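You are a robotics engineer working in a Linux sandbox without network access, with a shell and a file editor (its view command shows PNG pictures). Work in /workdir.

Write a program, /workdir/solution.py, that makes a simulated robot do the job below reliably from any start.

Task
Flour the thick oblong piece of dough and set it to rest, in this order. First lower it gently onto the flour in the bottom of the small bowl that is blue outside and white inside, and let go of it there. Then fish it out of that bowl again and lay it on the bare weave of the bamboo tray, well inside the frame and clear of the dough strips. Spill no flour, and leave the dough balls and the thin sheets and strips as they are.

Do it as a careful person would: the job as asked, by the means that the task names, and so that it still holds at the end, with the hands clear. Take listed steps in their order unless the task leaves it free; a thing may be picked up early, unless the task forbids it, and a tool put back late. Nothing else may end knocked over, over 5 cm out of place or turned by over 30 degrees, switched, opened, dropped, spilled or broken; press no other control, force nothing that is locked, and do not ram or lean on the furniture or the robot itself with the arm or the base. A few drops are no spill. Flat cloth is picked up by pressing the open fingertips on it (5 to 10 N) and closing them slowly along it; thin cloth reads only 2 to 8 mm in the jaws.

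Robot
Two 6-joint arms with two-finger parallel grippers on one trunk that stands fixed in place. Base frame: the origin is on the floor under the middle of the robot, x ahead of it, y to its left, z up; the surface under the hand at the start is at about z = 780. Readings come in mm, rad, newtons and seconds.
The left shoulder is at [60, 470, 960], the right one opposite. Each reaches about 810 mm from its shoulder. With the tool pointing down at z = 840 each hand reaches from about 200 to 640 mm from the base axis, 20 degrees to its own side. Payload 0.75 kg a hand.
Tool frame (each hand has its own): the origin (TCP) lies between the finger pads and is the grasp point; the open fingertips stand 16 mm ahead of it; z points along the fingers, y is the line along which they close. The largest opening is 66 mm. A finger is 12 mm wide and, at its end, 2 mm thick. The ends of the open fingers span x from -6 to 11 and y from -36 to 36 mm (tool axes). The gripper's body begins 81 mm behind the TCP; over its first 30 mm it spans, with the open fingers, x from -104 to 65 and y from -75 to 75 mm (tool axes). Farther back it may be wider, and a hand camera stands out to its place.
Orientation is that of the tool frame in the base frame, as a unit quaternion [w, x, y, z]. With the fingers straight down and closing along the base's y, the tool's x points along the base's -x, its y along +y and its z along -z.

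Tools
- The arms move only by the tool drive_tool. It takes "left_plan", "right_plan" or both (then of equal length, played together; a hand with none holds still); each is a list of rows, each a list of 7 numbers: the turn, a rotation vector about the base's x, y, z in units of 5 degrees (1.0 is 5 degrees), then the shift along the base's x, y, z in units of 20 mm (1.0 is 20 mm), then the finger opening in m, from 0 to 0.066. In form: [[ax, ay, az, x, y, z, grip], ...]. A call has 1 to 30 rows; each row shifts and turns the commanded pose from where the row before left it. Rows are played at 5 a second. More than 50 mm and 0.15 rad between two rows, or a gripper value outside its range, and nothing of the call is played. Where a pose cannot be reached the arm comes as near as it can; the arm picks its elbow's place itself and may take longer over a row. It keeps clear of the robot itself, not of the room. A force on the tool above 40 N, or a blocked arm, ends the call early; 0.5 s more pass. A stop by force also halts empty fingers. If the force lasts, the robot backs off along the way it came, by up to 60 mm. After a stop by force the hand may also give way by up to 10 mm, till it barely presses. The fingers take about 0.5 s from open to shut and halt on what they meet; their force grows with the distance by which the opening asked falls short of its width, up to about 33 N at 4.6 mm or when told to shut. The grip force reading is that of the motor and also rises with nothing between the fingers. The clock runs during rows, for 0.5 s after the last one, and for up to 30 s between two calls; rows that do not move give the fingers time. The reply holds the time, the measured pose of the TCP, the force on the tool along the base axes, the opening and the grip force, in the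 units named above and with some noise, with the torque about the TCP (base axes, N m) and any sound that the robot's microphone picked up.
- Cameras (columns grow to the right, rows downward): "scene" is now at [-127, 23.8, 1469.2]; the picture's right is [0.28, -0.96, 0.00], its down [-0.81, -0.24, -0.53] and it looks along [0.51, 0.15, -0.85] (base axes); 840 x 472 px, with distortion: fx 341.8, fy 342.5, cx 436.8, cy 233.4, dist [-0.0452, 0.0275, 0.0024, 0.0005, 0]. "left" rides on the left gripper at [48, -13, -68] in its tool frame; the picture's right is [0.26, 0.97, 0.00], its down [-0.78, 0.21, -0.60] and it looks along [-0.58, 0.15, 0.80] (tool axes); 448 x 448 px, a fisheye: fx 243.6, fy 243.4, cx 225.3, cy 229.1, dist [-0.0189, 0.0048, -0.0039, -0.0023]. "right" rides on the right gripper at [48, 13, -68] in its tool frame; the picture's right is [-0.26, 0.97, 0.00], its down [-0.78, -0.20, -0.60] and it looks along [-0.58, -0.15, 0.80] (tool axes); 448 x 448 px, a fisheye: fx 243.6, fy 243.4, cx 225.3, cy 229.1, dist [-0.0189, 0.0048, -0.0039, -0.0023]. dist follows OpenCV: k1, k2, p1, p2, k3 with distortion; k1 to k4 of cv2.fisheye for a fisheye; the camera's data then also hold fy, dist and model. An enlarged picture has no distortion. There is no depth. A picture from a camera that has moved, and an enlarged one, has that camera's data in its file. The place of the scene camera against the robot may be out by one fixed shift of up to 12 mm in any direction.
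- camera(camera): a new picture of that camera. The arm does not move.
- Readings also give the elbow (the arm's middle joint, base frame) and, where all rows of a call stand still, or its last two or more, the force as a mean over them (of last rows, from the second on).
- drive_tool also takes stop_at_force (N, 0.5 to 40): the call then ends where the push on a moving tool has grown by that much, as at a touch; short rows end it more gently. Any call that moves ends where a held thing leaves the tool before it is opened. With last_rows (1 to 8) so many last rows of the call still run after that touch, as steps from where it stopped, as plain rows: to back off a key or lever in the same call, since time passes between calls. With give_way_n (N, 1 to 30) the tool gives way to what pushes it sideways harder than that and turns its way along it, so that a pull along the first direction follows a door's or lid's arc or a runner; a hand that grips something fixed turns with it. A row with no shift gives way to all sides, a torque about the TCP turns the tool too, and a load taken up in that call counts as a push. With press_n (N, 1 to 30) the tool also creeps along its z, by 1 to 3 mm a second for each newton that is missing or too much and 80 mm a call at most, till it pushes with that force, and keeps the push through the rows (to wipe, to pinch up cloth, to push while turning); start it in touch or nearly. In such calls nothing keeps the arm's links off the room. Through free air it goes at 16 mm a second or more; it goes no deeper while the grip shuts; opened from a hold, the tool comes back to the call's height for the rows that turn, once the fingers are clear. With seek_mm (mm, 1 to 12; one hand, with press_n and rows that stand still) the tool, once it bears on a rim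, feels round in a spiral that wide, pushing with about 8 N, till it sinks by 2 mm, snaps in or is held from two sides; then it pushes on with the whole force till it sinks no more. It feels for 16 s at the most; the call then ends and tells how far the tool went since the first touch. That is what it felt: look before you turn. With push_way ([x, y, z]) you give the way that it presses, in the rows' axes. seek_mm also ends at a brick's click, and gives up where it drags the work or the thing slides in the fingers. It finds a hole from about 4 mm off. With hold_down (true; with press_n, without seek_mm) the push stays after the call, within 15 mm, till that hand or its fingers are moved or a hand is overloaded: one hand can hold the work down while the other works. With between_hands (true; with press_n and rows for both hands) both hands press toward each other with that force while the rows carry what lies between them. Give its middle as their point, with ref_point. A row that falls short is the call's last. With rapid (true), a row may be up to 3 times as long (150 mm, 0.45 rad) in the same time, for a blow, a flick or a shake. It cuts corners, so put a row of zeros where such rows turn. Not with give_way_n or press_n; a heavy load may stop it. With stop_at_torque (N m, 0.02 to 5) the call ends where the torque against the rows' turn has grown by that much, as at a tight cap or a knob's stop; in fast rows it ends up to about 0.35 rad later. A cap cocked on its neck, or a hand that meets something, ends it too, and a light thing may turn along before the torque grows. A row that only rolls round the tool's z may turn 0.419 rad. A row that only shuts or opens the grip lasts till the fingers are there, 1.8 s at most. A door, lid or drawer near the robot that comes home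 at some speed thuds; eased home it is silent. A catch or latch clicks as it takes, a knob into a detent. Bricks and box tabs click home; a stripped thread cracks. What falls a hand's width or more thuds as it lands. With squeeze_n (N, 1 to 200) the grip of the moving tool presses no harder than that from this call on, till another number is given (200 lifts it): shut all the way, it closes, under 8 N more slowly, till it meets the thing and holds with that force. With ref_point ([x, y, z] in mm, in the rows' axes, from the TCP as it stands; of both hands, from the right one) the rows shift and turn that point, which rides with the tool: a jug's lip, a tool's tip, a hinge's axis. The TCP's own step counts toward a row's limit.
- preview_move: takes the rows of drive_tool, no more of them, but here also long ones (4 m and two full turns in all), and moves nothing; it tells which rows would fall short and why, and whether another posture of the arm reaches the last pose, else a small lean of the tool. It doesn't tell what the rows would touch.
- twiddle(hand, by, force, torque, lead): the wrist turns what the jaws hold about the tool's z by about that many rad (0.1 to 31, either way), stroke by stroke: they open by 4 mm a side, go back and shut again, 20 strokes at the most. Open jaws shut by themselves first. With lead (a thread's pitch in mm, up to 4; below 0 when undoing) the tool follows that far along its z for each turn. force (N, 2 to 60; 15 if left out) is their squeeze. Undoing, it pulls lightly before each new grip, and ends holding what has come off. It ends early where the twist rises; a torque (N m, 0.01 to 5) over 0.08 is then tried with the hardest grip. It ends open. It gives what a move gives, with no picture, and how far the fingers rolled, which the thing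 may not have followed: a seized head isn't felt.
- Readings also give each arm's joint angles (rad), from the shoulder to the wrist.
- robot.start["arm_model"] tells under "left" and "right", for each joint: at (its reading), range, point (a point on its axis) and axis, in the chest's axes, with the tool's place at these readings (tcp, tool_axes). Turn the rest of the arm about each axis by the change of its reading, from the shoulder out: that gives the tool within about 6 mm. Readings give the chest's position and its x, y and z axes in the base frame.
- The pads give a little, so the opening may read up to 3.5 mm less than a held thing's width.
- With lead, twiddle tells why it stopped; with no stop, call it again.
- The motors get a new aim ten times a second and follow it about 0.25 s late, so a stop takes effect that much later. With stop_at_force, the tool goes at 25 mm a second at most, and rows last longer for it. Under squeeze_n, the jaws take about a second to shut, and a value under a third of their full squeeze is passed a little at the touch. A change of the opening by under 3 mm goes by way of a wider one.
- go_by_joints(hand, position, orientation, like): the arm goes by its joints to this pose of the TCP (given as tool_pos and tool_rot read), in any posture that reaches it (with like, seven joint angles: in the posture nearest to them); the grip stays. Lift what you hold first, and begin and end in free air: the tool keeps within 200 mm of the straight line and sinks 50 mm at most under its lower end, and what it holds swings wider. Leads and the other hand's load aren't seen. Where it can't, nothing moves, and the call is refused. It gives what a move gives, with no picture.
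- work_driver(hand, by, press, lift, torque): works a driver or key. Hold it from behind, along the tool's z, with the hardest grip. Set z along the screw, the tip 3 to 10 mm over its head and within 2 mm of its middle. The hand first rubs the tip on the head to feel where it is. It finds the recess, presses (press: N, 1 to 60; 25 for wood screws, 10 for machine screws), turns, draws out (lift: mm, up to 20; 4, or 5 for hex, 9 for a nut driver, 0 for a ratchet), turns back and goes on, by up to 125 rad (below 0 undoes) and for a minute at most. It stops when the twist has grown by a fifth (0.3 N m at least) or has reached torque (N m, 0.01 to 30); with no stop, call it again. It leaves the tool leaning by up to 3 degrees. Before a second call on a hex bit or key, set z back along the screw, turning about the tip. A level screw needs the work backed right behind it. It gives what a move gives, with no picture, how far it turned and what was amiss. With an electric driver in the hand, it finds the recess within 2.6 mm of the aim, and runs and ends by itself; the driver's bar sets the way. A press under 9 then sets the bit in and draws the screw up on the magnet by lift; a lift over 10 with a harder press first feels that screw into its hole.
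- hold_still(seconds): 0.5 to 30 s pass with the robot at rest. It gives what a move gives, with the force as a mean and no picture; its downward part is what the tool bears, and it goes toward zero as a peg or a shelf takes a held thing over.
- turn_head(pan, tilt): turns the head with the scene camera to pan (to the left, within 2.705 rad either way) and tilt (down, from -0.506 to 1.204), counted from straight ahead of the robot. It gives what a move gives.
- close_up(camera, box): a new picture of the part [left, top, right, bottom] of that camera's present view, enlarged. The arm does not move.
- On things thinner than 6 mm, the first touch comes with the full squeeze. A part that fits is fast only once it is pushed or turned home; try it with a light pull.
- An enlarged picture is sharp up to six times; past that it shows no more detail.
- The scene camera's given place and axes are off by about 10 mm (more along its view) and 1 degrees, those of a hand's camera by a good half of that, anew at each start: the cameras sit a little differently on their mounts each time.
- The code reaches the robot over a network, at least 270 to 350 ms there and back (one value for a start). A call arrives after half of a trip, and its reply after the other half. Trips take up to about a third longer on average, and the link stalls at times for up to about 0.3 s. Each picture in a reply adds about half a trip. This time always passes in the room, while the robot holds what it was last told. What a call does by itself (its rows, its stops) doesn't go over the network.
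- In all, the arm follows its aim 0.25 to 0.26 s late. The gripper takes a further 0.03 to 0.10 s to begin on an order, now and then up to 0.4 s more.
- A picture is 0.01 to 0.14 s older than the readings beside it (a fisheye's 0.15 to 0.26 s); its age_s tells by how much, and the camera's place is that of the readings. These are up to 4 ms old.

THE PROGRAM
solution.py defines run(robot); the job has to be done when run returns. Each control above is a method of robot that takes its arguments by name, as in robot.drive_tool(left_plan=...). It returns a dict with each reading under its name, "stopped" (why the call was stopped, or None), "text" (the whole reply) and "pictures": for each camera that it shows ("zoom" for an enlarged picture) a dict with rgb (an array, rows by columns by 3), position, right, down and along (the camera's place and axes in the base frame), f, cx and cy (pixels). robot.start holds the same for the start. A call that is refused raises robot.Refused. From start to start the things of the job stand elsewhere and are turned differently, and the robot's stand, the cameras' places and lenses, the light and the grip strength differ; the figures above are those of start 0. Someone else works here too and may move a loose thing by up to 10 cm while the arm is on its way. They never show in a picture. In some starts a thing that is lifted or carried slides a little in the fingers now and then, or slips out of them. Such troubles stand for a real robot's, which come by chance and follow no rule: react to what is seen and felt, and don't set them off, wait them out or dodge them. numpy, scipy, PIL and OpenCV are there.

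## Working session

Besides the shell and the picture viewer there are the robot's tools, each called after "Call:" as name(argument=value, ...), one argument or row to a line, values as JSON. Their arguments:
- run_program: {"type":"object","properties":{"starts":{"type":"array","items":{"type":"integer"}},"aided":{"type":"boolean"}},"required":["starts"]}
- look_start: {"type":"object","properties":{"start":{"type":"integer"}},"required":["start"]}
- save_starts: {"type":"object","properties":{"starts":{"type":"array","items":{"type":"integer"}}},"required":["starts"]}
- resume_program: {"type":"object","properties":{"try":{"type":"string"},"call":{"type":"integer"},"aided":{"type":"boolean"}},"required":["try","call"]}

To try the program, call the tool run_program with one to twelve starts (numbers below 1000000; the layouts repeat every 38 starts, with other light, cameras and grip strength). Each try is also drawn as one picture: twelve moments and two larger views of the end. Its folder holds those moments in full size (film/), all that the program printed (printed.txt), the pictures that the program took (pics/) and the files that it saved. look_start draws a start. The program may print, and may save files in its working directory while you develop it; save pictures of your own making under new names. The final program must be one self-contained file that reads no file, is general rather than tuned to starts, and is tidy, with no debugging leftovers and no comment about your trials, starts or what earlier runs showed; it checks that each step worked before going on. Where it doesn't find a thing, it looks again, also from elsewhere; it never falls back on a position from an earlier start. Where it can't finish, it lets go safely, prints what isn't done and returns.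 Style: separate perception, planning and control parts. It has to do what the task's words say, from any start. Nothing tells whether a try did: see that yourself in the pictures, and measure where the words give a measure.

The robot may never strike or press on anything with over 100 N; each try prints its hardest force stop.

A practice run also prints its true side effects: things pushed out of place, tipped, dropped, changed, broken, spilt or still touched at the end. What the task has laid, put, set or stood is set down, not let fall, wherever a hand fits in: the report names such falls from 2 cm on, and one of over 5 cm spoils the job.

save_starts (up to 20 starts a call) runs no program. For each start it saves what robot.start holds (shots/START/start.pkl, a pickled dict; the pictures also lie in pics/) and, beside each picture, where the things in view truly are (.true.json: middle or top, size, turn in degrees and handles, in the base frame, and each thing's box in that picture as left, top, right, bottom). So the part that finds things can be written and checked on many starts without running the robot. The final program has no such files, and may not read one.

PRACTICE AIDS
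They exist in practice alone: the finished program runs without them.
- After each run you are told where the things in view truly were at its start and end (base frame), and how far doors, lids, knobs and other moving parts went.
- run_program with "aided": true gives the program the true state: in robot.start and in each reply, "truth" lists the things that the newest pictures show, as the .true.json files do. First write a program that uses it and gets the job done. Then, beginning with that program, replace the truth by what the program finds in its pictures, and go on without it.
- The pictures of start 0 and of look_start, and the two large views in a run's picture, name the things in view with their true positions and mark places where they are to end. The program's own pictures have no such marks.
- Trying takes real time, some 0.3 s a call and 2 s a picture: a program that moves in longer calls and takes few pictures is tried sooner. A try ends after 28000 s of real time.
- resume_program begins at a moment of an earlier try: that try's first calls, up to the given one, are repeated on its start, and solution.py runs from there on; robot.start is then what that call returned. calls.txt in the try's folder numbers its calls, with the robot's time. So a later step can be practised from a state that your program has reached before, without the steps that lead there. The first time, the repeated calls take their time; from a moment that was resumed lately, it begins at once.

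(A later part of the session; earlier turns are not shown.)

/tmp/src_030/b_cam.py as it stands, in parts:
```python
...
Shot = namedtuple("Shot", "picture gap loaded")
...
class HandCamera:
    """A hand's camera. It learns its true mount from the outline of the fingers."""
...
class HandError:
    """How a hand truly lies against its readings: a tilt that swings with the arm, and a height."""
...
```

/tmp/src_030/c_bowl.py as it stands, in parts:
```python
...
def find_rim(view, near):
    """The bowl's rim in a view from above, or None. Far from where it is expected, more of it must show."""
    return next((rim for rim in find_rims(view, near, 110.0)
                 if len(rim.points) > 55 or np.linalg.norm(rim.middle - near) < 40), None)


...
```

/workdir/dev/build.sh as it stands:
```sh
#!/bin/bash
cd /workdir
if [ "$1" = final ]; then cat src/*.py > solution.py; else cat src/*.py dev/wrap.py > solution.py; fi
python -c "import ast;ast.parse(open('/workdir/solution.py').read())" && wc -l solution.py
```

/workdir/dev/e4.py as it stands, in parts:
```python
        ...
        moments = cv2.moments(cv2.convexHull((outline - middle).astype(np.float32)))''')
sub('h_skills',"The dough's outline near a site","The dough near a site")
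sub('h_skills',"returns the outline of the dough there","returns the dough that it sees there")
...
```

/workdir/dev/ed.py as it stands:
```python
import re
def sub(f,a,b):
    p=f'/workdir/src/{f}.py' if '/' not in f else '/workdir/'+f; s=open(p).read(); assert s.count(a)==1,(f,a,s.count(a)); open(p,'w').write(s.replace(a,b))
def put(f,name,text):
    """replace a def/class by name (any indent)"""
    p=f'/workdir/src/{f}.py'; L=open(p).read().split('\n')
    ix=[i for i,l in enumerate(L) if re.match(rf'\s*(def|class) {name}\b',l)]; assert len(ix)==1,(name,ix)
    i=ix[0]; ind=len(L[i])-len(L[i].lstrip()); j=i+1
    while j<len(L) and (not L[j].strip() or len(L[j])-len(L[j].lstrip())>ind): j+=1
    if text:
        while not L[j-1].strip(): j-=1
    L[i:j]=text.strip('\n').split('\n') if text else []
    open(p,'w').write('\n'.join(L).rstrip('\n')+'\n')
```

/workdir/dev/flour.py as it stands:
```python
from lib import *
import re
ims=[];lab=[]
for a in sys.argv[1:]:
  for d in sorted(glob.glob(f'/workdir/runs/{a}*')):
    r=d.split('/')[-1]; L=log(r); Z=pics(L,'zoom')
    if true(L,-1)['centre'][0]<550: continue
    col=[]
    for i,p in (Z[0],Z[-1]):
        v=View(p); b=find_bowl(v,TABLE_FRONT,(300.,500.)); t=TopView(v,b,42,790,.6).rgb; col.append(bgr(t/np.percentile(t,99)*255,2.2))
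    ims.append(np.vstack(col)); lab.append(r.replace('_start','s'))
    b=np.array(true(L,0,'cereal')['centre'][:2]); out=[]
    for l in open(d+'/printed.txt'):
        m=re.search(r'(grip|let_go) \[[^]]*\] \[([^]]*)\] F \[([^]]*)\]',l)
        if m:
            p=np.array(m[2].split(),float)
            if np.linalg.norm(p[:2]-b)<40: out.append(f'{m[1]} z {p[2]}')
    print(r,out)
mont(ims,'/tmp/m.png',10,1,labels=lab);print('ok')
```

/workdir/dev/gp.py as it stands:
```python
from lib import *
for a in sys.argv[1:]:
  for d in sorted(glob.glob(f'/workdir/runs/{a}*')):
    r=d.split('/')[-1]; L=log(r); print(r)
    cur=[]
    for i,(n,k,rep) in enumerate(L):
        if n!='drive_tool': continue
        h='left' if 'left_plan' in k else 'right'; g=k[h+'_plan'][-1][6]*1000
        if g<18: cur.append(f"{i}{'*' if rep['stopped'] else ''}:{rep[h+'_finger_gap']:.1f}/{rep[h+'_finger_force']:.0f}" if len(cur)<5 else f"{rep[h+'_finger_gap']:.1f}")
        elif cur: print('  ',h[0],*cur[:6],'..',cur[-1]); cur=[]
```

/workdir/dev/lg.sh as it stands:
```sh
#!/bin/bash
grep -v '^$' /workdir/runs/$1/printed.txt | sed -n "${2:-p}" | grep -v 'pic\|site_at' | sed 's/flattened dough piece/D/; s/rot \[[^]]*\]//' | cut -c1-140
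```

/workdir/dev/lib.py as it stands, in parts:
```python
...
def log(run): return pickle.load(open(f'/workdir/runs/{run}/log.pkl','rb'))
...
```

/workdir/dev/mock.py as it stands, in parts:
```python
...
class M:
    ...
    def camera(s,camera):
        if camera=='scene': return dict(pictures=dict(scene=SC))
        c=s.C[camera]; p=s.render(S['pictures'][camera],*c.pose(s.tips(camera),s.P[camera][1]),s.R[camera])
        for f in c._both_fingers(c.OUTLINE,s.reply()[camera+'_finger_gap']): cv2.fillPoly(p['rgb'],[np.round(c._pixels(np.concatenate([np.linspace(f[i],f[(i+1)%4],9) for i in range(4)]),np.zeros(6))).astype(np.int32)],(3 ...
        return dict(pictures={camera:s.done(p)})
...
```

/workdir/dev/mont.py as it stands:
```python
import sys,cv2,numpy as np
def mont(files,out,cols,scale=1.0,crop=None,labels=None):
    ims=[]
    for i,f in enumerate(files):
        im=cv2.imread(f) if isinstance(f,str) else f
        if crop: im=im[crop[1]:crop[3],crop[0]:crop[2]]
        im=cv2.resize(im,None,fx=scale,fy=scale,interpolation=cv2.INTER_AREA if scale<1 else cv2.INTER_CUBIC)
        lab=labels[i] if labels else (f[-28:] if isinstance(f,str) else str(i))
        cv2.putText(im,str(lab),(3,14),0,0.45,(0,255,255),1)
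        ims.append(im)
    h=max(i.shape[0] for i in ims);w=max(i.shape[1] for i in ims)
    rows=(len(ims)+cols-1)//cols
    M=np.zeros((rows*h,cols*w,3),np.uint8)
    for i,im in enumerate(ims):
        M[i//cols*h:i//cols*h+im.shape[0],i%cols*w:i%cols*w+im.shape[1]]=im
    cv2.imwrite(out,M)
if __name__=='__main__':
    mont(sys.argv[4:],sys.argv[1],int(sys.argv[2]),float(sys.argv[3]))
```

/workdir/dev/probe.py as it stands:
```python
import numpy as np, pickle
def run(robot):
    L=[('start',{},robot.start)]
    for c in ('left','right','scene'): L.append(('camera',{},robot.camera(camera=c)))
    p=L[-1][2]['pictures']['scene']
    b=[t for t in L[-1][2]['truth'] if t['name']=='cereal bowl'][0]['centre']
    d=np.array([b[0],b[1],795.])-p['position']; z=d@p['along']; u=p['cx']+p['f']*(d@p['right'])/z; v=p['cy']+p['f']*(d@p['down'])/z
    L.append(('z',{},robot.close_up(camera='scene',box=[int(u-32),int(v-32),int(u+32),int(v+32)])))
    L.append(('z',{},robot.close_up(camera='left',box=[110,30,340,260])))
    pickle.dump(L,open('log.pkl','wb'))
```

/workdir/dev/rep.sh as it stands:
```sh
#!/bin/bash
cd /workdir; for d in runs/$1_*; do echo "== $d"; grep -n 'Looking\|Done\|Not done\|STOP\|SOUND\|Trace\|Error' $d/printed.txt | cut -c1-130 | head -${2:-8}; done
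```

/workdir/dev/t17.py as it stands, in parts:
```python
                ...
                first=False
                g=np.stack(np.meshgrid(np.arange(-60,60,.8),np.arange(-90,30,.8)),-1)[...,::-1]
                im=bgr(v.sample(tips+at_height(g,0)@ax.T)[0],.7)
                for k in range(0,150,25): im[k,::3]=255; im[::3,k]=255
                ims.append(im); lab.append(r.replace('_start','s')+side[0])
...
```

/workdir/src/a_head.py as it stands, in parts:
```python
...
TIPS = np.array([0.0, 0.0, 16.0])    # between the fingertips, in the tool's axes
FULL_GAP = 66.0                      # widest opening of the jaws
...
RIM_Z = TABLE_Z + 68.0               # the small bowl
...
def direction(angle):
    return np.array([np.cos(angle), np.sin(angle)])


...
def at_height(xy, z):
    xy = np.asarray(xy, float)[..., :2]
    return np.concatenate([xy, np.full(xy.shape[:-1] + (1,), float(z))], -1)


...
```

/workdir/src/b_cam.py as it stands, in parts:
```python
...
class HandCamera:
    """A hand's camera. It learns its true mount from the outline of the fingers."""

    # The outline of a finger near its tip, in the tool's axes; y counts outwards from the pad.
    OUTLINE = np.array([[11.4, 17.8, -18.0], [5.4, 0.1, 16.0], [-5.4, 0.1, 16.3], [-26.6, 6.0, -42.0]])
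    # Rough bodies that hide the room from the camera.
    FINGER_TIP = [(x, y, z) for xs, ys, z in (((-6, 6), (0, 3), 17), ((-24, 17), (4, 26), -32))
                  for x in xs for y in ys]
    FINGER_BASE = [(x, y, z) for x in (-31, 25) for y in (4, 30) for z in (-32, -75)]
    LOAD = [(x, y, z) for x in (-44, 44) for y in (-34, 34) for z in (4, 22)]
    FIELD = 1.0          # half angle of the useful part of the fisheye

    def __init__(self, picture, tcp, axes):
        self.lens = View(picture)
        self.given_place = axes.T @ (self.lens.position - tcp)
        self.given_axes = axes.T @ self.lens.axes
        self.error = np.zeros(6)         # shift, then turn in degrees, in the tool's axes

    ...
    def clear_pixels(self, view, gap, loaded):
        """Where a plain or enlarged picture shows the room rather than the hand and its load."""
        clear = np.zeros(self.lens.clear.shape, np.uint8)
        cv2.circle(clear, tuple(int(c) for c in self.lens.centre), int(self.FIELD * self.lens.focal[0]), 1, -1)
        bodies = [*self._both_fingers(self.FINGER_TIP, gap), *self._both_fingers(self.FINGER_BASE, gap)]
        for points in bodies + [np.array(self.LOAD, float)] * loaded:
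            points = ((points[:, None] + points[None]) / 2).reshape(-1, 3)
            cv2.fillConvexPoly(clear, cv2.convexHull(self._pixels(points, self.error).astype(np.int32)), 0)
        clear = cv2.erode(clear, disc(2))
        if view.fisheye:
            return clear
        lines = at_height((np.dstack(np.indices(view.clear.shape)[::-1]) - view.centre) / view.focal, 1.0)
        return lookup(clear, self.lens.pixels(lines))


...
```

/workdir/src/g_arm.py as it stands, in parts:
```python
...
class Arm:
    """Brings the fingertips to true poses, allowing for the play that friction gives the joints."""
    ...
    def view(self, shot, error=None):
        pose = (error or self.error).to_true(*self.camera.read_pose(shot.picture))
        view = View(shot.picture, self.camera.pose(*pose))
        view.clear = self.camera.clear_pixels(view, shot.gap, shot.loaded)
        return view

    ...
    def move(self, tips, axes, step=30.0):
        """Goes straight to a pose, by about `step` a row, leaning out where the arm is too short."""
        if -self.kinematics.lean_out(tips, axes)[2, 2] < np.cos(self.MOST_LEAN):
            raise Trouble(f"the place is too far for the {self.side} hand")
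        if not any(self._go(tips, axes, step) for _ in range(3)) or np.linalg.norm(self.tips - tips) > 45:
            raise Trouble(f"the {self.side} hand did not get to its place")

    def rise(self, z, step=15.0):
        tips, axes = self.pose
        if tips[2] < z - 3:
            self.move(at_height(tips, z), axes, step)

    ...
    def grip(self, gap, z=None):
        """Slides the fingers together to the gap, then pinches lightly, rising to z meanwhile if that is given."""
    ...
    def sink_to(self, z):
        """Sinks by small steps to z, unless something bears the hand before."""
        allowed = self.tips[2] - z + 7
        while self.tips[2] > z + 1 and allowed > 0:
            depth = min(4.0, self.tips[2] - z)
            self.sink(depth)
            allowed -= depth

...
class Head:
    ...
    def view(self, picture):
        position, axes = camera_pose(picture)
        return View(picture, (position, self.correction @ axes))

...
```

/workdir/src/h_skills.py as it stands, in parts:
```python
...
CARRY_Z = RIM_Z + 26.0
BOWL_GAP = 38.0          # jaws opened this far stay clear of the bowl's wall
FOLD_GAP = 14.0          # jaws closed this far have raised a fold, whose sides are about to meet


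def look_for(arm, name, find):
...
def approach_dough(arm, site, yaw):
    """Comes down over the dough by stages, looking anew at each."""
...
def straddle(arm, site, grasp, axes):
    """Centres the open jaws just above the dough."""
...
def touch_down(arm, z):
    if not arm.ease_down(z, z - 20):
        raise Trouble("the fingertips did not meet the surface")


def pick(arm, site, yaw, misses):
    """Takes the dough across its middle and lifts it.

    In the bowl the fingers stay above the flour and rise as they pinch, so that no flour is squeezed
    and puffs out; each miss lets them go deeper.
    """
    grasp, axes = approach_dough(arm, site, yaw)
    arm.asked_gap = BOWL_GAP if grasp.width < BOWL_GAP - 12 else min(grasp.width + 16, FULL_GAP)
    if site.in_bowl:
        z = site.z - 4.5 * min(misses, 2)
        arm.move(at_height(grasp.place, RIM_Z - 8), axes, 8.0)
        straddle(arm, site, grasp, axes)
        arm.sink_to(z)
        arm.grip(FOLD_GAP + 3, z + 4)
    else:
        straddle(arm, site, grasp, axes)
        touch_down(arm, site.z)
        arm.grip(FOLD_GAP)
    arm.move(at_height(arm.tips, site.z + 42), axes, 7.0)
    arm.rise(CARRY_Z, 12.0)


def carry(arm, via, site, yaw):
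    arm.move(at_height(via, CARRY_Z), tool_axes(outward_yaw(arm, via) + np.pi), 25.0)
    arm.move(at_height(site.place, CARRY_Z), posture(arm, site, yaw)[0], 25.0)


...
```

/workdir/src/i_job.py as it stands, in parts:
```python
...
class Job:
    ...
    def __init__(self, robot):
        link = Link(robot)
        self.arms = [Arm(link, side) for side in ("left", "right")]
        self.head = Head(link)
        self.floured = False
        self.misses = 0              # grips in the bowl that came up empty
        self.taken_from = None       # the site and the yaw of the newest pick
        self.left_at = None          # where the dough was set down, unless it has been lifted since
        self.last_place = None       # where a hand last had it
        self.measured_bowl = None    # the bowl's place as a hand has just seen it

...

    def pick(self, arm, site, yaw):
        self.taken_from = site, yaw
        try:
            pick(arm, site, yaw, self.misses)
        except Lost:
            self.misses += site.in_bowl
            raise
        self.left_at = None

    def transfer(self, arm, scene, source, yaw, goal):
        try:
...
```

View /tmp/m.png

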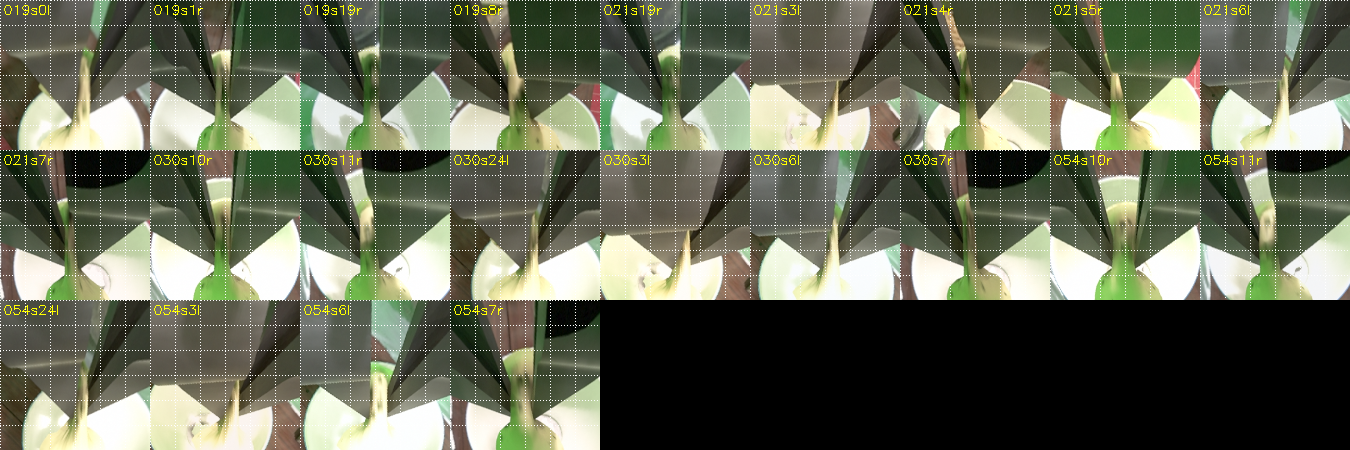

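```bash
cd /workdir/dev && sed -i 's/np.arange(-60,60,.8),np.arange(-90,30,.8)/np.arange(-60,60,.8),np.arange(0,80,.8)/; s/for k in range(0,150,25): im\[k,::3\]=255; im\[::3,k\]=255/im[::25,::3]=(255,0,0); im[::3,::25]=(255,0,0)/; s/,\.7)$/,1.3)/' t17.py && python t17.py
```

```text
90
```

View /tmp/m.png

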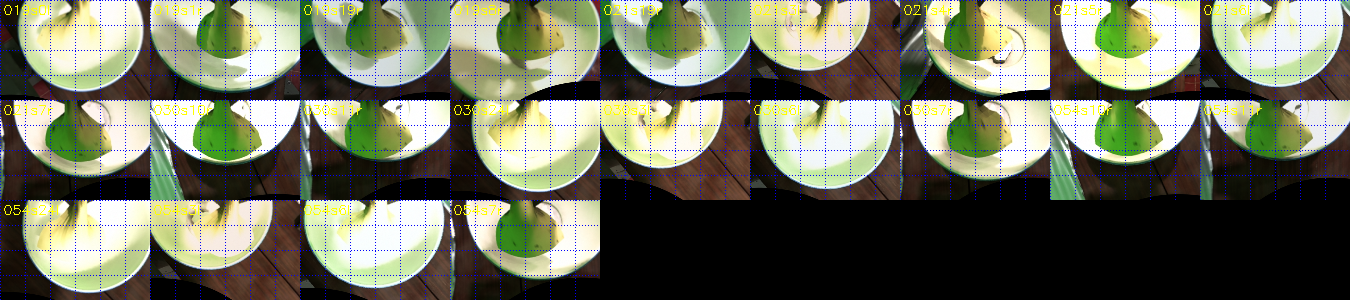

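```bash
cd /workdir/dev && cat > t18.py <<'E'
from lib import *
items=pickle.load(open('/tmp/loaded.pkl','rb'))
A=np.arange(12)*np.pi/6
masks=dict(box=HandCamera.LOAD,oval=[(27+20*np.cos(a),30*np.sin(a),16) for a in A],small=[(26+17*np.cos(a),24*np.sin(a),16) for a in A],none=[(0,0,16),(0,1,16),(1,0,16)])
res={}
for nm,M in masks.items():
    HandCamera.LOAD=M; out=[]
    for r,i,side,st,p,b,tips in items:
        lk=type('K',(),{})(); lk.readings=st; a=Arm(lk,side); d=p['dbg']; a.camera.error=d['mount']; a.error=HandError(a.shoulder,d['err'])
        v=a.view(Shot(p,d['gap'],True)); f=find_rim(v,tips[:2]); out.append((*f.middle,len(f.points)) if f else (np.nan,np.nan,0))
    res[nm]=np.array(out); print(nm,'missed',(res[nm][:,2]==0).sum(),'points pct',np.percentile(res[nm][:,2],[0,10,25,50]))
for nm in masks: print(nm,np.nanpercentile(np.linalg.norm(res[nm][:,:2]-res['oval'][:,:2],axis=1),[50,90,100]))
for k,it in enumerate(items):
    if min(res[n][k,2] for n in masks)<42: print(it[0],it[1],it[6].round(),*[res[n][k].round() for n in masks])
E
python t18.py
```

```text
box missed 11 points pct [ 0.   0.  49.  62.5]
oval missed 0 points pct [36.   46.   54.25 64.  ]
small missed 0 points pct [43.   49.   55.25 64.  ]
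none missed 0 points pct [43. 49. 56. 64.]
box [0.04 0.35 0.87]
oval [0. 0. 0.]
small [0.   0.12 0.53]
none [0.   0.12 0.55]
030_start10 37 [ 354. -102.  870.] [345. -80.  41.] [345. -79.  51.] [345. -79.  51.] [345. -79.  51.]
030_start11 40 [326.  36. 862.] [nan nan  0.] [319.  61.  39.] [319.  62.  48.] [319.  62.  48.]
030_start11 42 [326.  39. 906.] [nan nan  0.] [319.  61.  43.] [319.  61.  51.] [319.  61.  51.]
030_start11 44 [325.  39. 969.] [319.  61.  38.] [319.  61.  52.] [319.  61.  54.] [319.  61.  54.]
054_start11 37 [324.  35. 864.] [nan nan  0.] [319.  62.  36.] [319.  62.  48.] [319.  62.  48.]
054_start11 39 [326.  41. 919.] [nan nan  0.] [319.  61.  47.] [319.  61.  55.] [319.  61.  56.]
054_start11 75 [324.  35. 862.] [nan nan  0.] [319.  61.  36.] [319.  61.  47.] [319.  62.  46.]
054_start11 77 [325.  37. 903.] [nan nan  0.] [319.  61.  40.] [319.  61.  49.] [319.  61.  50.]
054_start11 79 [325.  39. 976.] [nan nan  0.] [319.  61.  54.] [319.  61.  58.] [319.  61.  58.]
054_start11 112 [324.  36. 862.] [nan nan  0.] [319.  62.  39.] [319.  62.  48.] [319.  62.  48.]
054_start11 114 [325.  40. 907.] [nan nan  0.] [319.  61.  44.] [319.  61.  49.] [319.  61.  49.]
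054_start11 116 [324.  39. 968.] [nan nan  0.] [319.  61.  52.] [319.  61.  53.] [319.  61.  53.]
054_start11 149 [322.  37. 858.] [nan nan  0.] [319.  61.  46.] [319.  62.  49.] [319.  62.  49.]
```

```bash
cd /workdir/dev && python - <<'E'
from ed import *
sub('b_cam','LOAD = [(x, y, z) for x in (-44, 44) for y in (-34, 34) for z in (4, 22)]','LOAD = at_height(direction(np.arange(12) * np.pi / 6).T * (19, 28) + (27, 0), TIPS[2])')
sub('b_cam','bodies + [np.array(self.LOAD, float)] * loaded','bodies + [self.LOAD] * loaded')
put('h_skills','pick','''
def pick(arm, site, yaw, misses):
    """Takes the dough across its middle and lifts it.

    A flat dough is pushed together into a fold; a fold that already stands is only pinched. In the bowl
    the fingers stay above the flour and rise as they pinch, so that no flour is squeezed and puffs out.
    Each miss lets them go deeper.
    """
    grasp, axes = approach_dough(arm, site, yaw)
    arm.asked_gap = float(np.clip(grasp.width + 14, BOWL_GAP, FULL_GAP))
    if site.in_bowl:
        arm.move(at_height(grasp.place, RIM_Z - 8), axes, 8.0)
    straddle(arm, site, grasp, axes)
    if site.in_bowl:
        z = site.z - 4.5 * min(misses, 2)
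        arm.sink_to(z)
        arm.grip(FOLD_GAP + 3, z + 4)
    elif grasp.width < FOLD_WIDTH and not misses:
        arm.sink_to(site.z + 4)
        arm.grip(FOLD_GAP + 5)
    else:
        touch_down(arm, site.z)
        arm.grip(FOLD_GAP)
    arm.move(at_height(arm.tips, site.z + 42), axes, 7.0)
    arm.rise(CARRY_Z, 12.0)
''')
sub('h_skills','whose sides are about to meet\n','whose sides are about to meet\nFOLD_WIDTH = 32.0        # a dough that looks narrower than this stands in a fold\n')
put('i_job','pick','''
    def pick(self, arm, site, yaw):
        self.taken_from = site, yaw
        try:
            pick(arm, site, yaw, self.misses)
        except Lost:
            self.misses += 1
            raise
        self.misses, self.left_at = 0, None
''')
sub('i_job','# grips in the bowl that came up empty','# grips in a row that came up empty')
E
bash build.sh; timeout 500 python mock.py "none" 376 146;  grep -h plan_grasp ../runs/054_start{3,6,24}/printed.txt | awk '{for(i=1;i<=NF;i++) if($i=="w") printf "%s ",$(i+1)}'
```

```text
1346 solution.py
66.0 62.9 62.8 62.6 63.7 33.7 24.5 24.9 25.5 25.1 35.0 16.3 18.4 24.0 66.0 61.2 60.9 60.2 59.9 37.2 30.0 30.6 30.1 28.4 37.7 26.2 28.0 32.0 68.0 61.8 61.5 61.5 61.6 28.9 21.3 21.6 21.7 21.1 45.6 17.3 22.5 26.0 ## none
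  picked right [0.1 1.  2. ]
  released at [310. -66. 782.] fall 2 bowl off 222
  picked left [ 0.2 -1.   4.1]
  released at [376. 147. 799.] fall 11 bowl off 1
  picked left [-0.4 -1.6 19. ]
  released at [625. 381. 778.] fall -11 bowl off 343
Done: the floured dough rests on the tray's bare weave. | 110 | calls
```

```bash
cd /workdir/dev && sed -i 's/^FOLD_WIDTH = 32.0/FOLD_WIDTH = 38.0/' ../src/h_skills.py && bash build.sh
```

```text
1346 solution.py
```

Call:
run_program(
  starts=[0,19,24,25,26,33,37],
  aided=true,
)

```text
start 0: the program ran to its end; ended at 213 s after 127 calls; force stops 0; side effects: none; picture: runs/055_start0/film.png
truly, at the start (base frame, mm): flattened dough piece middle [427.0, -165.0, 784.0]; cereal bowl middle [283.0, 183.0, 814.0], turned -112.0 degrees; bamboo tray middle [730.0, 472.0, 796.0], turned -90.0 degrees; floury dough bowl middle [608.0, 108.0, 827.0], turned -90.0 degrees; dough lump middle [616.0, 124.0, 827.0]; purple spatula middle [522.0, -246.0, 784.0], turned -151.0 degrees
truly, at the end (base frame, mm): flattened dough piece middle [656.0, 479.0, 798.0]; cereal bowl middle [283.0, 183.0, 814.0], turned -112.0 degrees; bamboo tray middle [730.0, 472.0, 796.0], turned -90.0 degrees; pasta machine crank middle [503.0, -445.0, 871.0], turned to -0.0 degrees (shut 0.0, open 360.0); left fine noodle roller middle [561.0, -585.0, 887.0], turned to 0.0 degrees (shut 0.0, open 360.0); right wide noodle roller middle [562.0, -567.0, 887.0], turned to 0.0 degrees (shut 0.0, open 360.0); right fine noodle roller middle [560.0, -602.0, 887.0], turned to 0.0 degrees (shut 0.0, open 360.0); left wide noodle roller middle [563.0, -550.0, 887.0], turned to 0.0 degrees (shut 0.0, open 360.0);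 plain roller middle [566.0, -498.0, 880.0], turned to -0.0 degrees (shut 0.0, open 360.0); thickness dial middle [668.0, -486.0, 880.0], turned to 45.0 degrees (shut 0.0, open 270.0)
truly, parts that move: pasta machine crank turns from 0 (shut) to 360 (open) degrees: -0 at the start, -0 to -0 on the way, -0 at the end; right wide noodle roller turns from 0 (shut) to 360 (open) degrees: 0 at the start, 0 to 0 on the way, 0 at the end; right fine noodle roller turns from 0 (shut) to 360 (open) degrees: 0 at the start, 0 to 0 on the way, 0 at the end; plain roller turns from 0 (shut) to 360 (open) degrees: -0 at the start, -0 to -0 on the way, -0 at the end; thickness dial turns from 0 (shut) to 270 (open) degrees: 45 at the start, 45 to 45 on the way, 45 at the end; left wide noodle roller turns from 0 (shut) to 360 (open) degrees: 0 at the start, 0 to 0 on the way, 0 at the end; left fine noodle roller turns from 0 (shut) to 360 (open) degrees: 0 at the start, 0 to 0 on the way, 0 at the end

start 19: the program ran to its end; ended at 217 s after 128 calls; force stops 0; side effects: none; picture: runs/055_start19/film.png
truly, at the start (base frame, mm): flattened dough piece middle [477.0, -265.0, 784.0]; cereal bowl middle [436.0, -109.0, 814.0], turned -1.0 degrees; bamboo tray middle [780.0, 373.0, 796.0], turned -90.0 degrees; purple spatula middle [572.0, -346.0, 784.0], turned -151.0 degrees; floury dough bowl middle [658.0, 8.0, 827.0], turned -90.0 degrees; dough lump middle [666.0, 24.0, 827.0]
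truly, at the end (base frame, mm): flattened dough piece middle [679.0, 451.0, 798.0]; cereal bowl middle [436.0, -109.0, 814.0], turned -1.0 degrees; bamboo tray middle [780.0, 373.0, 796.0], turned -90.0 degrees; pasta machine crank middle [553.0, -545.0, 871.0], turned to -0.0 degrees (shut 0.0, open 360.0); plain roller middle [616.0, -598.0, 880.0], turned to -0.0 degrees (shut 0.0, open 360.0); left wide noodle roller middle [613.0, -649.0, 887.0], turned to 0.0 degrees (shut 0.0, open 360.0); right wide noodle roller middle [612.0, -666.0, 887.0], turned to 0.0 degrees (shut 0.0, open 360.0); left fine noodle roller middle [611.0, -685.0, 887.0], turned to 0.0 degrees (shut 0.0, open 360.0); right fine noodle roller middle [610.0, -702.0, 887.0], turned to 0.0 degrees (shut 0.0, open 360.0)
truly, parts that move: pasta machine crank turns from 0 (shut) to 360 (open) degrees: -0 at the start, -0 to -0 on the way, -0 at the end; plain roller turns from 0 (shut) to 360 (open) degrees: -0 at the start, -0 to -0 on the way, -0 at the end; right wide noodle roller turns from 0 (shut) to 360 (open) degrees: 0 at the start, 0 to 0 on the way, 0 at the end; right fine noodle roller turns from 0 (shut) to 360 (open) degrees: 0 at the start, 0 to 0 on the way, 0 at the end; thickness dial turns from 0 (shut) to 270 (open) degrees: 45 at the start, 45 to 45 on the way, 45 at the end; kitchen scale tare button slides from 0 (shut) to 2 (open) mm: -0 at the start, -0 to -0 on the way, -0 at the end; left wide noodle roller turns from 0 (shut) to 360 (open) degrees: 0 at the start, 0 to 0 on the way, 0 at the end; left fine noodle roller turns from 0 (shut) to 360 (open) degrees: 0 at the start, 0 to 0 on the way, 0 at the end

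start 24: the program ran to its end; ended at 209 s after 122 calls; force stops 0; side effects: none; picture: runs/055_start24/film.png
truly, at the start (base frame, mm): flattened dough piece middle [427.0, -215.0, 784.0]; cereal bowl middle [376.0, 146.0, 814.0], turned -96.0 degrees; bamboo tray middle [730.0, 422.0, 796.0], turned -90.0 degrees; floury dough bowl middle [608.0, 58.0, 827.0], turned -90.0 degrees; dough lump middle [616.0, 74.0, 827.0]; purple spatula middle [522.0, -296.0, 784.0], turned -151.0 degrees
truly, at the end (base frame, mm): flattened dough piece middle [680.0, 479.0, 797.0]; cereal bowl middle [376.0, 146.0, 814.0], turned -96.0 degrees; bamboo tray middle [730.0, 422.0, 796.0], turned -90.0 degrees; pasta machine crank middle [503.0, -495.0, 871.0], turned to -0.0 degrees (shut 0.0, open 360.0); left wide noodle roller middle [563.0, -600.0, 887.0], turned to 0.0 degrees (shut 0.0, open 360.0); right wide noodle roller middle [562.0, -617.0, 887.0], turned to 0.0 degrees (shut 0.0, open 360.0); plain roller middle [566.0, -548.0, 880.0], turned to -0.0 degrees (shut 0.0, open 360.0); left fine noodle roller middle [561.0, -635.0, 887.0], turned to 0.0 degrees (shut 0.0, open 360.0); right fine noodle roller middle [560.0, -652.0, 887.0], turned to 0.0 degrees (shut 0.0, open 360.0); thickness dial middle [668.0, -536.0, 880.0], turned to 45.0 degrees (shut 0.0, open 270.0)
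truly, parts that move: pasta machine crank turns from 0 (shut) to 360 (open) degrees: -0 at the start, -0 to -0 on the way, -0 at the end; plain roller turns from 0 (shut) to 360 (open) degrees: -0 at the start, -0 to -0 on the way, -0 at the end; thickness dial turns from 0 (shut) to 270 (open) degrees: 45 at the start, 45 to 45 on the way, 45 at the end; left wide noodle roller turns from 0 (shut) to 360 (open) degrees: 0 at the start, 0 to 0 on the way, 0 at the end; right wide noodle roller turns from 0 (shut) to 360 (open) degrees: 0 at the start, 0 to 0 on the way, 0 at the end; right fine noodle roller turns from 0 (shut) to 360 (open) degrees: 0 at the start, 0 to 0 on the way, 0 at the end; left fine noodle roller turns from 0 (shut) to 360 (open) degrees: 0 at the start, 0 to 0 on the way, 0 at the end

start 25: the program ran to its end; ended at 208 s after 119 calls; force stops 0; side effects: none; picture: runs/055_start25/film.png
truly, at the start (base frame, mm): flattened dough piece middle [427.0, -215.0, 784.0]; cereal bowl middle [347.0, 143.0, 814.0], turned -83.0 degrees; bamboo tray middle [683.0, 469.0, 796.0], turned -89.0 degrees; floury dough bowl middle [608.0, 58.0, 827.0], turned -90.0 degrees; dough lump middle [616.0, 74.0, 827.0]
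truly, at the end (base frame, mm): flattened dough piece middle [617.0, 516.0, 798.0]; cereal bowl middle [347.0, 143.0, 814.0], turned -83.0 degrees; bamboo tray middle [683.0, 469.0, 796.0], turned -89.0 degrees; pasta machine crank middle [503.0, -495.0, 871.0], turned to -0.0 degrees (shut 0.0, open 360.0); left wide noodle roller middle [563.0, -600.0, 887.0], turned to 0.0 degrees (shut 0.0, open 360.0); right wide noodle roller middle [562.0, -617.0, 887.0], turned to 0.0 degrees (shut 0.0, open 360.0); left fine noodle roller middle [561.0, -635.0, 887.0], turned to 0.0 degrees (shut 0.0, open 360.0); plain roller middle [566.0, -548.0, 880.0], turned to -0.0 degrees (shut 0.0, open 360.0); right fine noodle roller middle [560.0, -652.0, 887.0], turned to 0.0 degrees (shut 0.0, open 360.0); thickness dial middle [668.0, -536.0, 880.0], turned to 45.0 degrees (shut 0.0, open 270.0)
truly, parts that move: pasta machine crank turns from 0 (shut) to 360 (open) degrees: -0 at the start, -0 to -0 on the way, -0 at the end; right wide noodle roller turns from 0 (shut) to 360 (open) degrees: 0 at the start, 0 to 0 on the way, 0 at the end; plain roller turns from 0 (shut) to 360 (open) degrees: -0 at the start, -0 to -0 on the way, -0 at the end; right fine noodle roller turns from 0 (shut) to 360 (open) degrees: 0 at the start, 0 to 0 on the way, 0 at the end; thickness dial turns from 0 (shut) to 270 (open) degrees: 45 at the start, 45 to 45 on the way, 45 at the end; left wide noodle roller turns from 0 (shut) to 360 (open) degrees: 0 at the start, 0 to 0 on the way, 0 at the end; left fine noodle roller turns from 0 (shut) to 360 (open) degrees: 0 at the start, 0 to 0 on the way, 0 at the end; kitchen scale tare button slides from 0 (shut) to 2 (open) mm: -0 at the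 start, -0 to -0 on the way, -0 at the end

start 26: the program ran to its end; ended at 218 s after 131 calls; force stops 0; side effects: none; picture: runs/055_start26/film.png
truly, at the start (base frame, mm): flattened dough piece middle [427.0, -215.0, 784.0]; cereal bowl middle [366.0, 116.0, 814.0], turned -90.0 degrees; bamboo tray middle [748.0, 445.0, 796.0], turned -92.0 degrees; floury dough bowl middle [608.0, 58.0, 827.0], turned -90.0 degrees; dough lump middle [616.0, 74.0, 827.0]; purple spatula middle [522.0, -296.0, 784.0], turned -151.0 degrees
truly, at the end (base frame, mm): flattened dough piece middle [683.0, 467.0, 797.0]; cereal bowl middle [366.0, 116.0, 814.0], turned -90.0 degrees; bamboo tray middle [748.0, 444.0, 796.0], turned -92.0 degrees; pasta machine crank middle [503.0, -495.0, 871.0], turned to -0.0 degrees (shut 0.0, open 360.0); left wide noodle roller middle [563.0, -599.0, 887.0], turned to 0.0 degrees (shut 0.0, open 360.0); right wide noodle roller middle [562.0, -616.0, 887.0], turned to 0.0 degrees (shut 0.0, open 360.0); plain roller middle [566.0, -548.0, 880.0], turned to -0.0 degrees (shut 0.0, open 360.0); left fine noodle roller middle [561.0, -635.0, 887.0], turned to 0.0 degrees (shut 0.0, open 360.0); right fine noodle roller middle [560.0, -652.0, 887.0], turned to 0.0 degrees (shut 0.0, open 360.0); thickness dial middle [668.0, -536.0, 880.0], turned to 45.0 degrees (shut 0.0, open 270.0)
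truly, parts that move: pasta machine crank turns from 0 (shut) to 360 (open) degrees: -0 at the start, -0 to -0 on the way, -0 at the end; right wide noodle roller turns from 0 (shut) to 360 (open) degrees: 0 at the start, 0 to 0 on the way, 0 at the end; plain roller turns from 0 (shut) to 360 (open) degrees: -0 at the start, -0 to -0 on the way, -0 at the end; thickness dial turns from 0 (shut) to 270 (open) degrees: 45 at the start, 45 to 45 on the way, 45 at the end; left wide noodle roller turns from 0 (shut) to 360 (open) degrees: 0 at the start, 0 to 0 on the way, 0 at the end; right fine noodle roller turns from 0 (shut) to 360 (open) degrees: 0 at the start, 0 to 0 on the way, 0 at the end; left fine noodle roller turns from 0 (shut) to 360 (open) degrees: 0 at the start, 0 to 0 on the way, 0 at the end

start 33: the program ran to its end; ended at 248 s after 140 calls; force stops 0; side effects: none; picture: runs/055_start33/film.png
truly, at the start (base frame, mm): flattened dough piece middle [427.0, -215.0, 784.0]; cereal bowl middle [364.0, 120.0, 814.0], turned -69.0 degrees; bamboo tray middle [730.0, 422.0, 796.0], turned -90.0 degrees; floury dough bowl middle [608.0, 58.0, 827.0], turned -90.0 degrees; dough lump middle [616.0, 74.0, 827.0]
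truly, at the end (base frame, mm): flattened dough piece middle [656.0, 449.0, 801.0]; cereal bowl middle [364.0, 120.0, 814.0], turned -69.0 degrees; bamboo tray middle [730.0, 422.0, 796.0], turned -90.0 degrees; pasta machine crank middle [503.0, -495.0, 871.0], turned to -0.0 degrees (shut 0.0, open 360.0); left wide noodle roller middle [563.0, -600.0, 887.0], turned to 0.0 degrees (shut 0.0, open 360.0); right wide noodle roller middle [562.0, -617.0, 887.0], turned to 0.0 degrees (shut 0.0, open 360.0); plain roller middle [566.0, -548.0, 880.0], turned to -0.0 degrees (shut 0.0, open 360.0); left fine noodle roller middle [561.0, -635.0, 887.0], turned to 0.0 degrees (shut 0.0, open 360.0); right fine noodle roller middle [560.0, -652.0, 887.0], turned to 0.0 degrees (shut 0.0, open 360.0); thickness dial middle [668.0, -536.0, 880.0], turned to 45.0 degrees (shut 0.0, open 270.0)
truly, parts that move: pasta machine crank turns from 0 (shut) to 360 (open) degrees: -0 at the start, -0 to -0 on the way, -0 at the end; right wide noodle roller turns from 0 (shut) to 360 (open) degrees: 0 at the start, 0 to 0 on the way, 0 at the end; plain roller turns from 0 (shut) to 360 (open) degrees: -0 at the start, -0 to -0 on the way, -0 at the end; right fine noodle roller turns from 0 (shut) to 360 (open) degrees: 0 at the start, 0 to 0 on the way, 0 at the end; thickness dial turns from 0 (shut) to 270 (open) degrees: 45 at the start, 45 to 45 on the way, 45 at the end; left wide noodle roller turns from 0 (shut) to 360 (open) degrees: 0 at the start, 0 to 0 on the way, 0 at the end; left fine noodle roller turns from 0 (shut) to 360 (open) degrees: 0 at the start, 0 to 0 on the way, 0 at the end

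start 37: the program ran to its end; ended at 212 s after 124 calls; force stops 0; side effects: none; picture: runs/055_start37/film.png
truly, at the start (base frame, mm): flattened dough piece middle [477.0, -215.0, 784.0]; cereal bowl middle [394.0, 103.0, 814.0], turned -168.0 degrees; bamboo tray middle [780.0, 423.0, 796.0], turned -90.0 degrees; floury dough bowl middle [658.0, 58.0, 827.0], turned -90.0 degrees; purple spatula middle [572.0, -296.0, 784.0], turned -151.0 degrees; dough lump middle [666.0, 74.0, 827.0]
truly, at the end (base frame, mm): flattened dough piece middle [688.0, 466.0, 797.0]; cereal bowl middle [394.0, 103.0, 814.0], turned -168.0 degrees; bamboo tray middle [780.0, 423.0, 796.0], turned -90.0 degrees; pasta machine crank middle [553.0, -495.0, 871.0], turned to -0.0 degrees (shut 0.0, open 360.0); left wide noodle roller middle [613.0, -599.0, 887.0], turned to 0.0 degrees (shut 0.0, open 360.0); right wide noodle roller middle [612.0, -616.0, 887.0], turned to 0.0 degrees (shut 0.0, open 360.0); left fine noodle roller middle [611.0, -635.0, 887.0], turned to 0.0 degrees (shut 0.0, open 360.0); plain roller middle [616.0, -548.0, 880.0], turned to -0.0 degrees (shut 0.0, open 360.0); right fine noodle roller middle [610.0, -652.0, 887.0], turned to 0.0 degrees (shut 0.0, open 360.0)
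truly, parts that move: pasta machine crank turns from 0 (shut) to 360 (open) degrees: -0 at the start, -0 to -0 on the way, -0 at the end; right wide noodle roller turns from 0 (shut) to 360 (open) degrees: 0 at the start, 0 to 0 on the way, 0 at the end; plain roller turns from 0 (shut) to 360 (open) degrees: -0 at the start, -0 to -0 on the way, -0 at the end; left wide noodle roller turns from 0 (shut) to 360 (open) degrees: 0 at the start, 0 to 0 on the way, 0 at the end; left fine noodle roller turns from 0 (shut) to 360 (open) degrees: 0 at the start, 0 to 0 on the way, 0 at the end; right fine noodle roller turns from 0 (shut) to 360 (open) degrees: 0 at the start, 0 to 0 on the way, 0 at the end; thickness dial turns from 0 (shut) to 270 (open) degrees: 45 at the start, 45 to 45 on the way, 45 at the end
```

```bash
cd /workdir/dev && bash rep.sh 055 12 | grep -v 'left the tool' && python gp.py 055 && python flour.py 055
```

```text
== runs/055_start0
204:Done: the floured dough rests on the tray's bare weave.
== runs/055_start19
204:Done: the floured dough rests on the tray's bare weave.
== runs/055_start24
200:Done: the floured dough rests on the tray's bare weave.
== runs/055_start25
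190:Done: the floured dough rests on the tray's bare weave.
== runs/055_start26
205:Done: the floured dough rests on the tray's bare weave.
== runs/055_start33
168:Looking again, since the left hand has lost the dough.
224:Done: the floured dough rests on the tray's bare weave.
== runs/055_start37
202:Done: the floured dough rests on the tray's bare weave.
055_start0
   r 33*:16.5/0 35:7.2/4 36:6.9/3 37:6.9/3 38:6.9/3 6.8 .. 6.8
   l 75:2.6/30 76:4.1/4 77:4.1/3 78:4.1/4 79:4.1/4 4.1 .. 4.1
   l 110:17.2/0 111:5.5/2 112:5.5/2 113:5.1/2 114:5.1/2 5.1 .. 5.1
055_start19
   r 33*:13.8/1 35:8.0/3 36:7.9/3 37:7.8/3 38:7.8/3 7.8 .. 7.8
   r 68:17.0/0 69:8.1/2 70:7.8/2 71:7.8/2 72:7.8/1 7.8 .. 7.7
   l 110:4.3/16 111:5.0/3 112:5.0/3 113:5.0/3 114:5.0/2 5.0 .. 5.0
055_start24
   r 30:13.4/0 31:10.9/3 32:10.9/2 33:10.9/2 34:10.6/1 10.6 .. 10.6
   l 70:11.1/1 71:11.0/1 72:11.0/1 73:11.0/1 74:11.0/2 11.0 .. 11.0
   l 104:17.1/0 105:11.0/2 106:6.5/4 107:6.1/3 108:6.2/3 6.1 .. 5.9
055_start25
   r 29:14.0/8 30:9.8/10 31:4.8/4 32:4.8/4 33:4.8/3 4.7 .. 4.8
   l 70:7.2/3 71:6.5/2 72:6.5/2 73:6.5/2 74:6.5/2 6.5 .. 6.5
   l 103:17.0/0 104:5.5/3 105:5.4/3 106:5.4/3 107:5.4/3 5.2 .. 5.2
055_start26
   r 38:15.4/10 39:15.4/2 40:14.6/1 41:14.6/1 42:14.6/1 14.6 .. 14.6
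   l 80:10.1/2 81:10.0/2 82:10.0/2 83:10.0/2 84:10.0/2 10.0 .. 10.2
   l 112:16.8/0 113:11.0/1 114:11.0/1 115:11.0/2 116:11.0/2 11.0 .. 10.7
055_start33
   r 30:14.2/5 31:12.7/2 32:12.4/2 33:12.4/2 34:12.4/1 12.4 .. 12.4
   l 71:10.8/2 72:10.9/2 73:10.8/2 74:10.8/2 75:10.8/1 10.8 .. 10.8
   l 103:16.9/0 104:10.5/1 105*:4.0/4 .. 105*:4.0/4
   l 124:16.5/0 125:4.8/4 126:4.9/3 127:4.9/3 128:4.9/3 4.9 .. 4.9
055_start37
   r 32*:17.3/1 34:11.9/1 35:11.9/1 36:11.9/1 37:11.9/1 11.8 .. 11.8
   l 71:10.3/2 72:10.4/1 73:10.4/1 74:10.4/2 75:10.4/2 10.4 .. 10.4
   l 105:17.7/0 106:10.7/2 107:6.8/4 108:6.7/3 109:6.5/3 6.4 .. 6.4
055_start0 ['let_go z 802.7', 'grip z 810.8']
055_start19 ['let_go z 800.1', 'grip z 808.0']
055_start24 ['let_go z 801.8', 'grip z 810.5']
055_start25 ['let_go z 800.8', 'grip z 811.0']
055_start26 ['let_go z 802.1', 'grip z 808.0']
055_start33 ['let_go z 800.6', 'grip z 808.8', 'let_go z 851.1', 'grip z 805.1']
055_start37 ['let_go z 801.7', 'grip z 809.4']
ok
```

View /tmp/m.png

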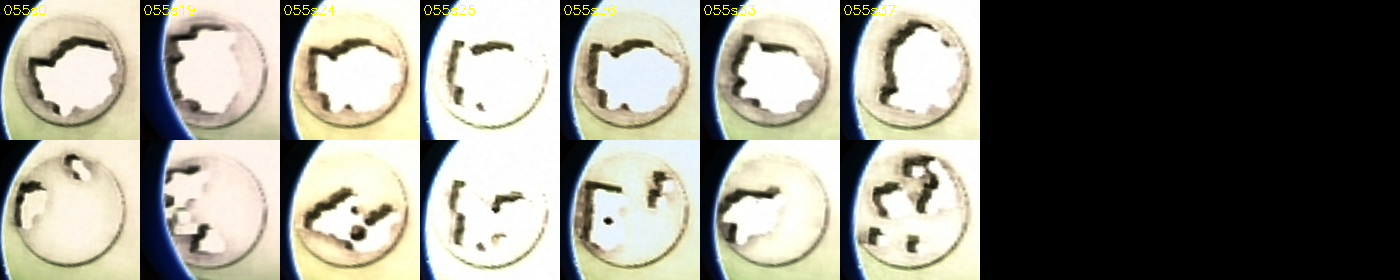

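```bash
cd /workdir/dev && bash lg.sh 055_start33 '160,185p' | cut -c1-130; python - <<'E'
from lib import *
L=log('055_start33')
for i in range(103,109):
    n,k,r=L[i]; print(i,n,len(k.get('left_plan',[])),r['t'],r['left_finger_gap'],r['left_finger_force'],r['left_tool_pos'],r['stopped'], [l for l in r['text'].split('\n') if 'ound' in l or 'hear' in l])
print(L[105][2]['text'][:1500])
E
```

```text
      TRUE D [360.0, 119.0, 801.0] 817.0
      TRUE D [361.0, 115.0, 807.0] 826.0
[104] t184 l [365.1 112.6 808.8] err [ 2.1 -2.3  1.8]  hd 133 lean 0 F [ 0.  1. -9.] gap 10.5 1.0
[104] t184 grip [ 17. 807.] [365.1 112.6 808.8] F [ 0.  1. -9.] gap 10.5 1.0
   STOP stopped in row 6 (left hand): the held thing left the tool; the commanded pose is now the 
      TRUE D [364.0, 110.0, 846.0] 873.0
      TRUE D [363.0, 114.0, 806.0] 834.0
[106] t188 l [368.1 107.3 851.1] err [ 2.9 -5.3  6.1]  hd 133 lean 0 F [-4.  4.  0.] gap 2.6 0.0
Looking again, since the left hand has lost the dough.
[107] t190 let_go [38.] [368.5 107.3 851.1] F [-1.  2.  0.] gap 38.3 0.0
[108] t192 l [368.  105.6 904.5] err [-0.4 -1.6 -3.5]  hd 133 lean 0 F [ 0. -0. -9.] gap 38.3 0.1
[109] t195 l [ 300.9  558.  1047.5] err [ 0.8 -2.1  7.6]  hd 179 lean 0 F [-9. -2. -8.] gap 38.3 0.0
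    plan_grasp [363.8 111.6] yaw -50 w 55.3 mid [367.6 107.9] area 3886
    tray_site Site(place=array([657.6, 447.2]), z=789.0, in_bowl=False)
[111] t200 l [366.4 121.5 896.6] err [-1.3  3.8 -7.4]  hd 130 lean 1 F [-11.  13.  -2.] gap 38.3 0.0
    plan_grasp [361.3 109.5] yaw -46 w 33.2 mid [365. 109.] area 3370
[114] t203 l [361.7 110.3 872.2] err [ 0.5  0.7 -1.8]  hd 134 lean 0 F [ 1. -1.  7.] gap 38.3 0.0
    plan_grasp [361.3 109.5] yaw -47 w 30.5 mid [365.1 107.7] area 3504
[117] t206 l [360.5 110.8 840.7] err [-0.7  1.3  0.7]  hd 133 lean 0 F [ 1. -3.  6.] gap 44.5 0.2
[118] t208 l [362.3 110.9 817.7] err [ 1.1  1.4 -0.3]  hd 133 lean 0 F [ 1. -1.  6.] gap 44.5 0.1
103 drive_tool 8 181.8 16.9 0.2 [362.7, 114.7, 814.9] None []
104 drive_tool 4 183.5 10.5 1.0 [364.8, 112.4, 822.7] None []
105 drive_tool 6 186.4 4.0 4.5 [367.7, 107.3, 864.9] stopped in row 6 (left hand): the held thing left the tool; the commanded pose is now the measured one []
106 hold_still 0 187.7 2.6 0.0 [367.7, 107.2, 865.0] None []
107 drive_tool 9 190.4 38.3 0.0 [368.1, 107.2, 865.0] None []
108 drive_tool 4 192.1 38.3 0.1 [367.8, 105.5, 918.4] None []
t: 186.4
left_tool_pos: [367.7, 107.3, 864.9]
left_tool_rot: [0.009, 0.416, 0.909, 0.007]
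left_force: [-5.1, 6.0, -0.8]
left_ft_torque: [-0.16, -0.22, -0.03]
left_finger_gap: 4.0
left_finger_force: 4.5
left_joint angles: [0.876, 0.522, 0.0, 1.48, -0.023, 1.129, 0.024]
left_elbow: [189.3, 316.3, 1188.2]
right_tool_pos: [303.9, -560.6, 1062.7]
right_tool_rot: [-0.008, 0.018, 1.0, -0.002]
right_force: [-1.4, -0.4, 0.0]
right_ft_torque: [0.04, 0.0, 0.03]
right_finger_gap: 65.6
right_finger_force: 0.1
right_joint angles: [-0.349, -0.318, 0.0, 1.892, -0.009, 1.581, -0.314]
right_elbow: [23.7, -455.8, 1265.7]
left joints allow a turn about the tool's z of: [2.967, -2.967]
chest position: [0.1, 0.1, 959.9]
chest axes: [[1.0, 0.0, 0.0], [0.0, 1.0, 0.0], [0.0, 0.0, 1.0]]
head pan, tilt: [0.099, 0.852]
stopped in row 6 (left hand): the held thing left the tool; the commanded pose is now the measured one
```

```bash
cd /workdir && cp dev/probe.py solution.py && sed -n '92,96p;108,114p' runs/054_start24/calls.txt | cut -c1-100
```

```text
92 166.5 s drive_tool
93 169.1 s drive_tool
94 172.0 s drive_tool
95 173.4 s drive_tool
96 176.6 s drive_tool
108 191.9 s drive_tool
109 192.9 s drive_tool
110 194.9 s drive_tool
111 196.6 s drive_tool
112 198.8 s drive_tool
113 200.2 s drive_tool
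114 202.9 s drive_tool
```

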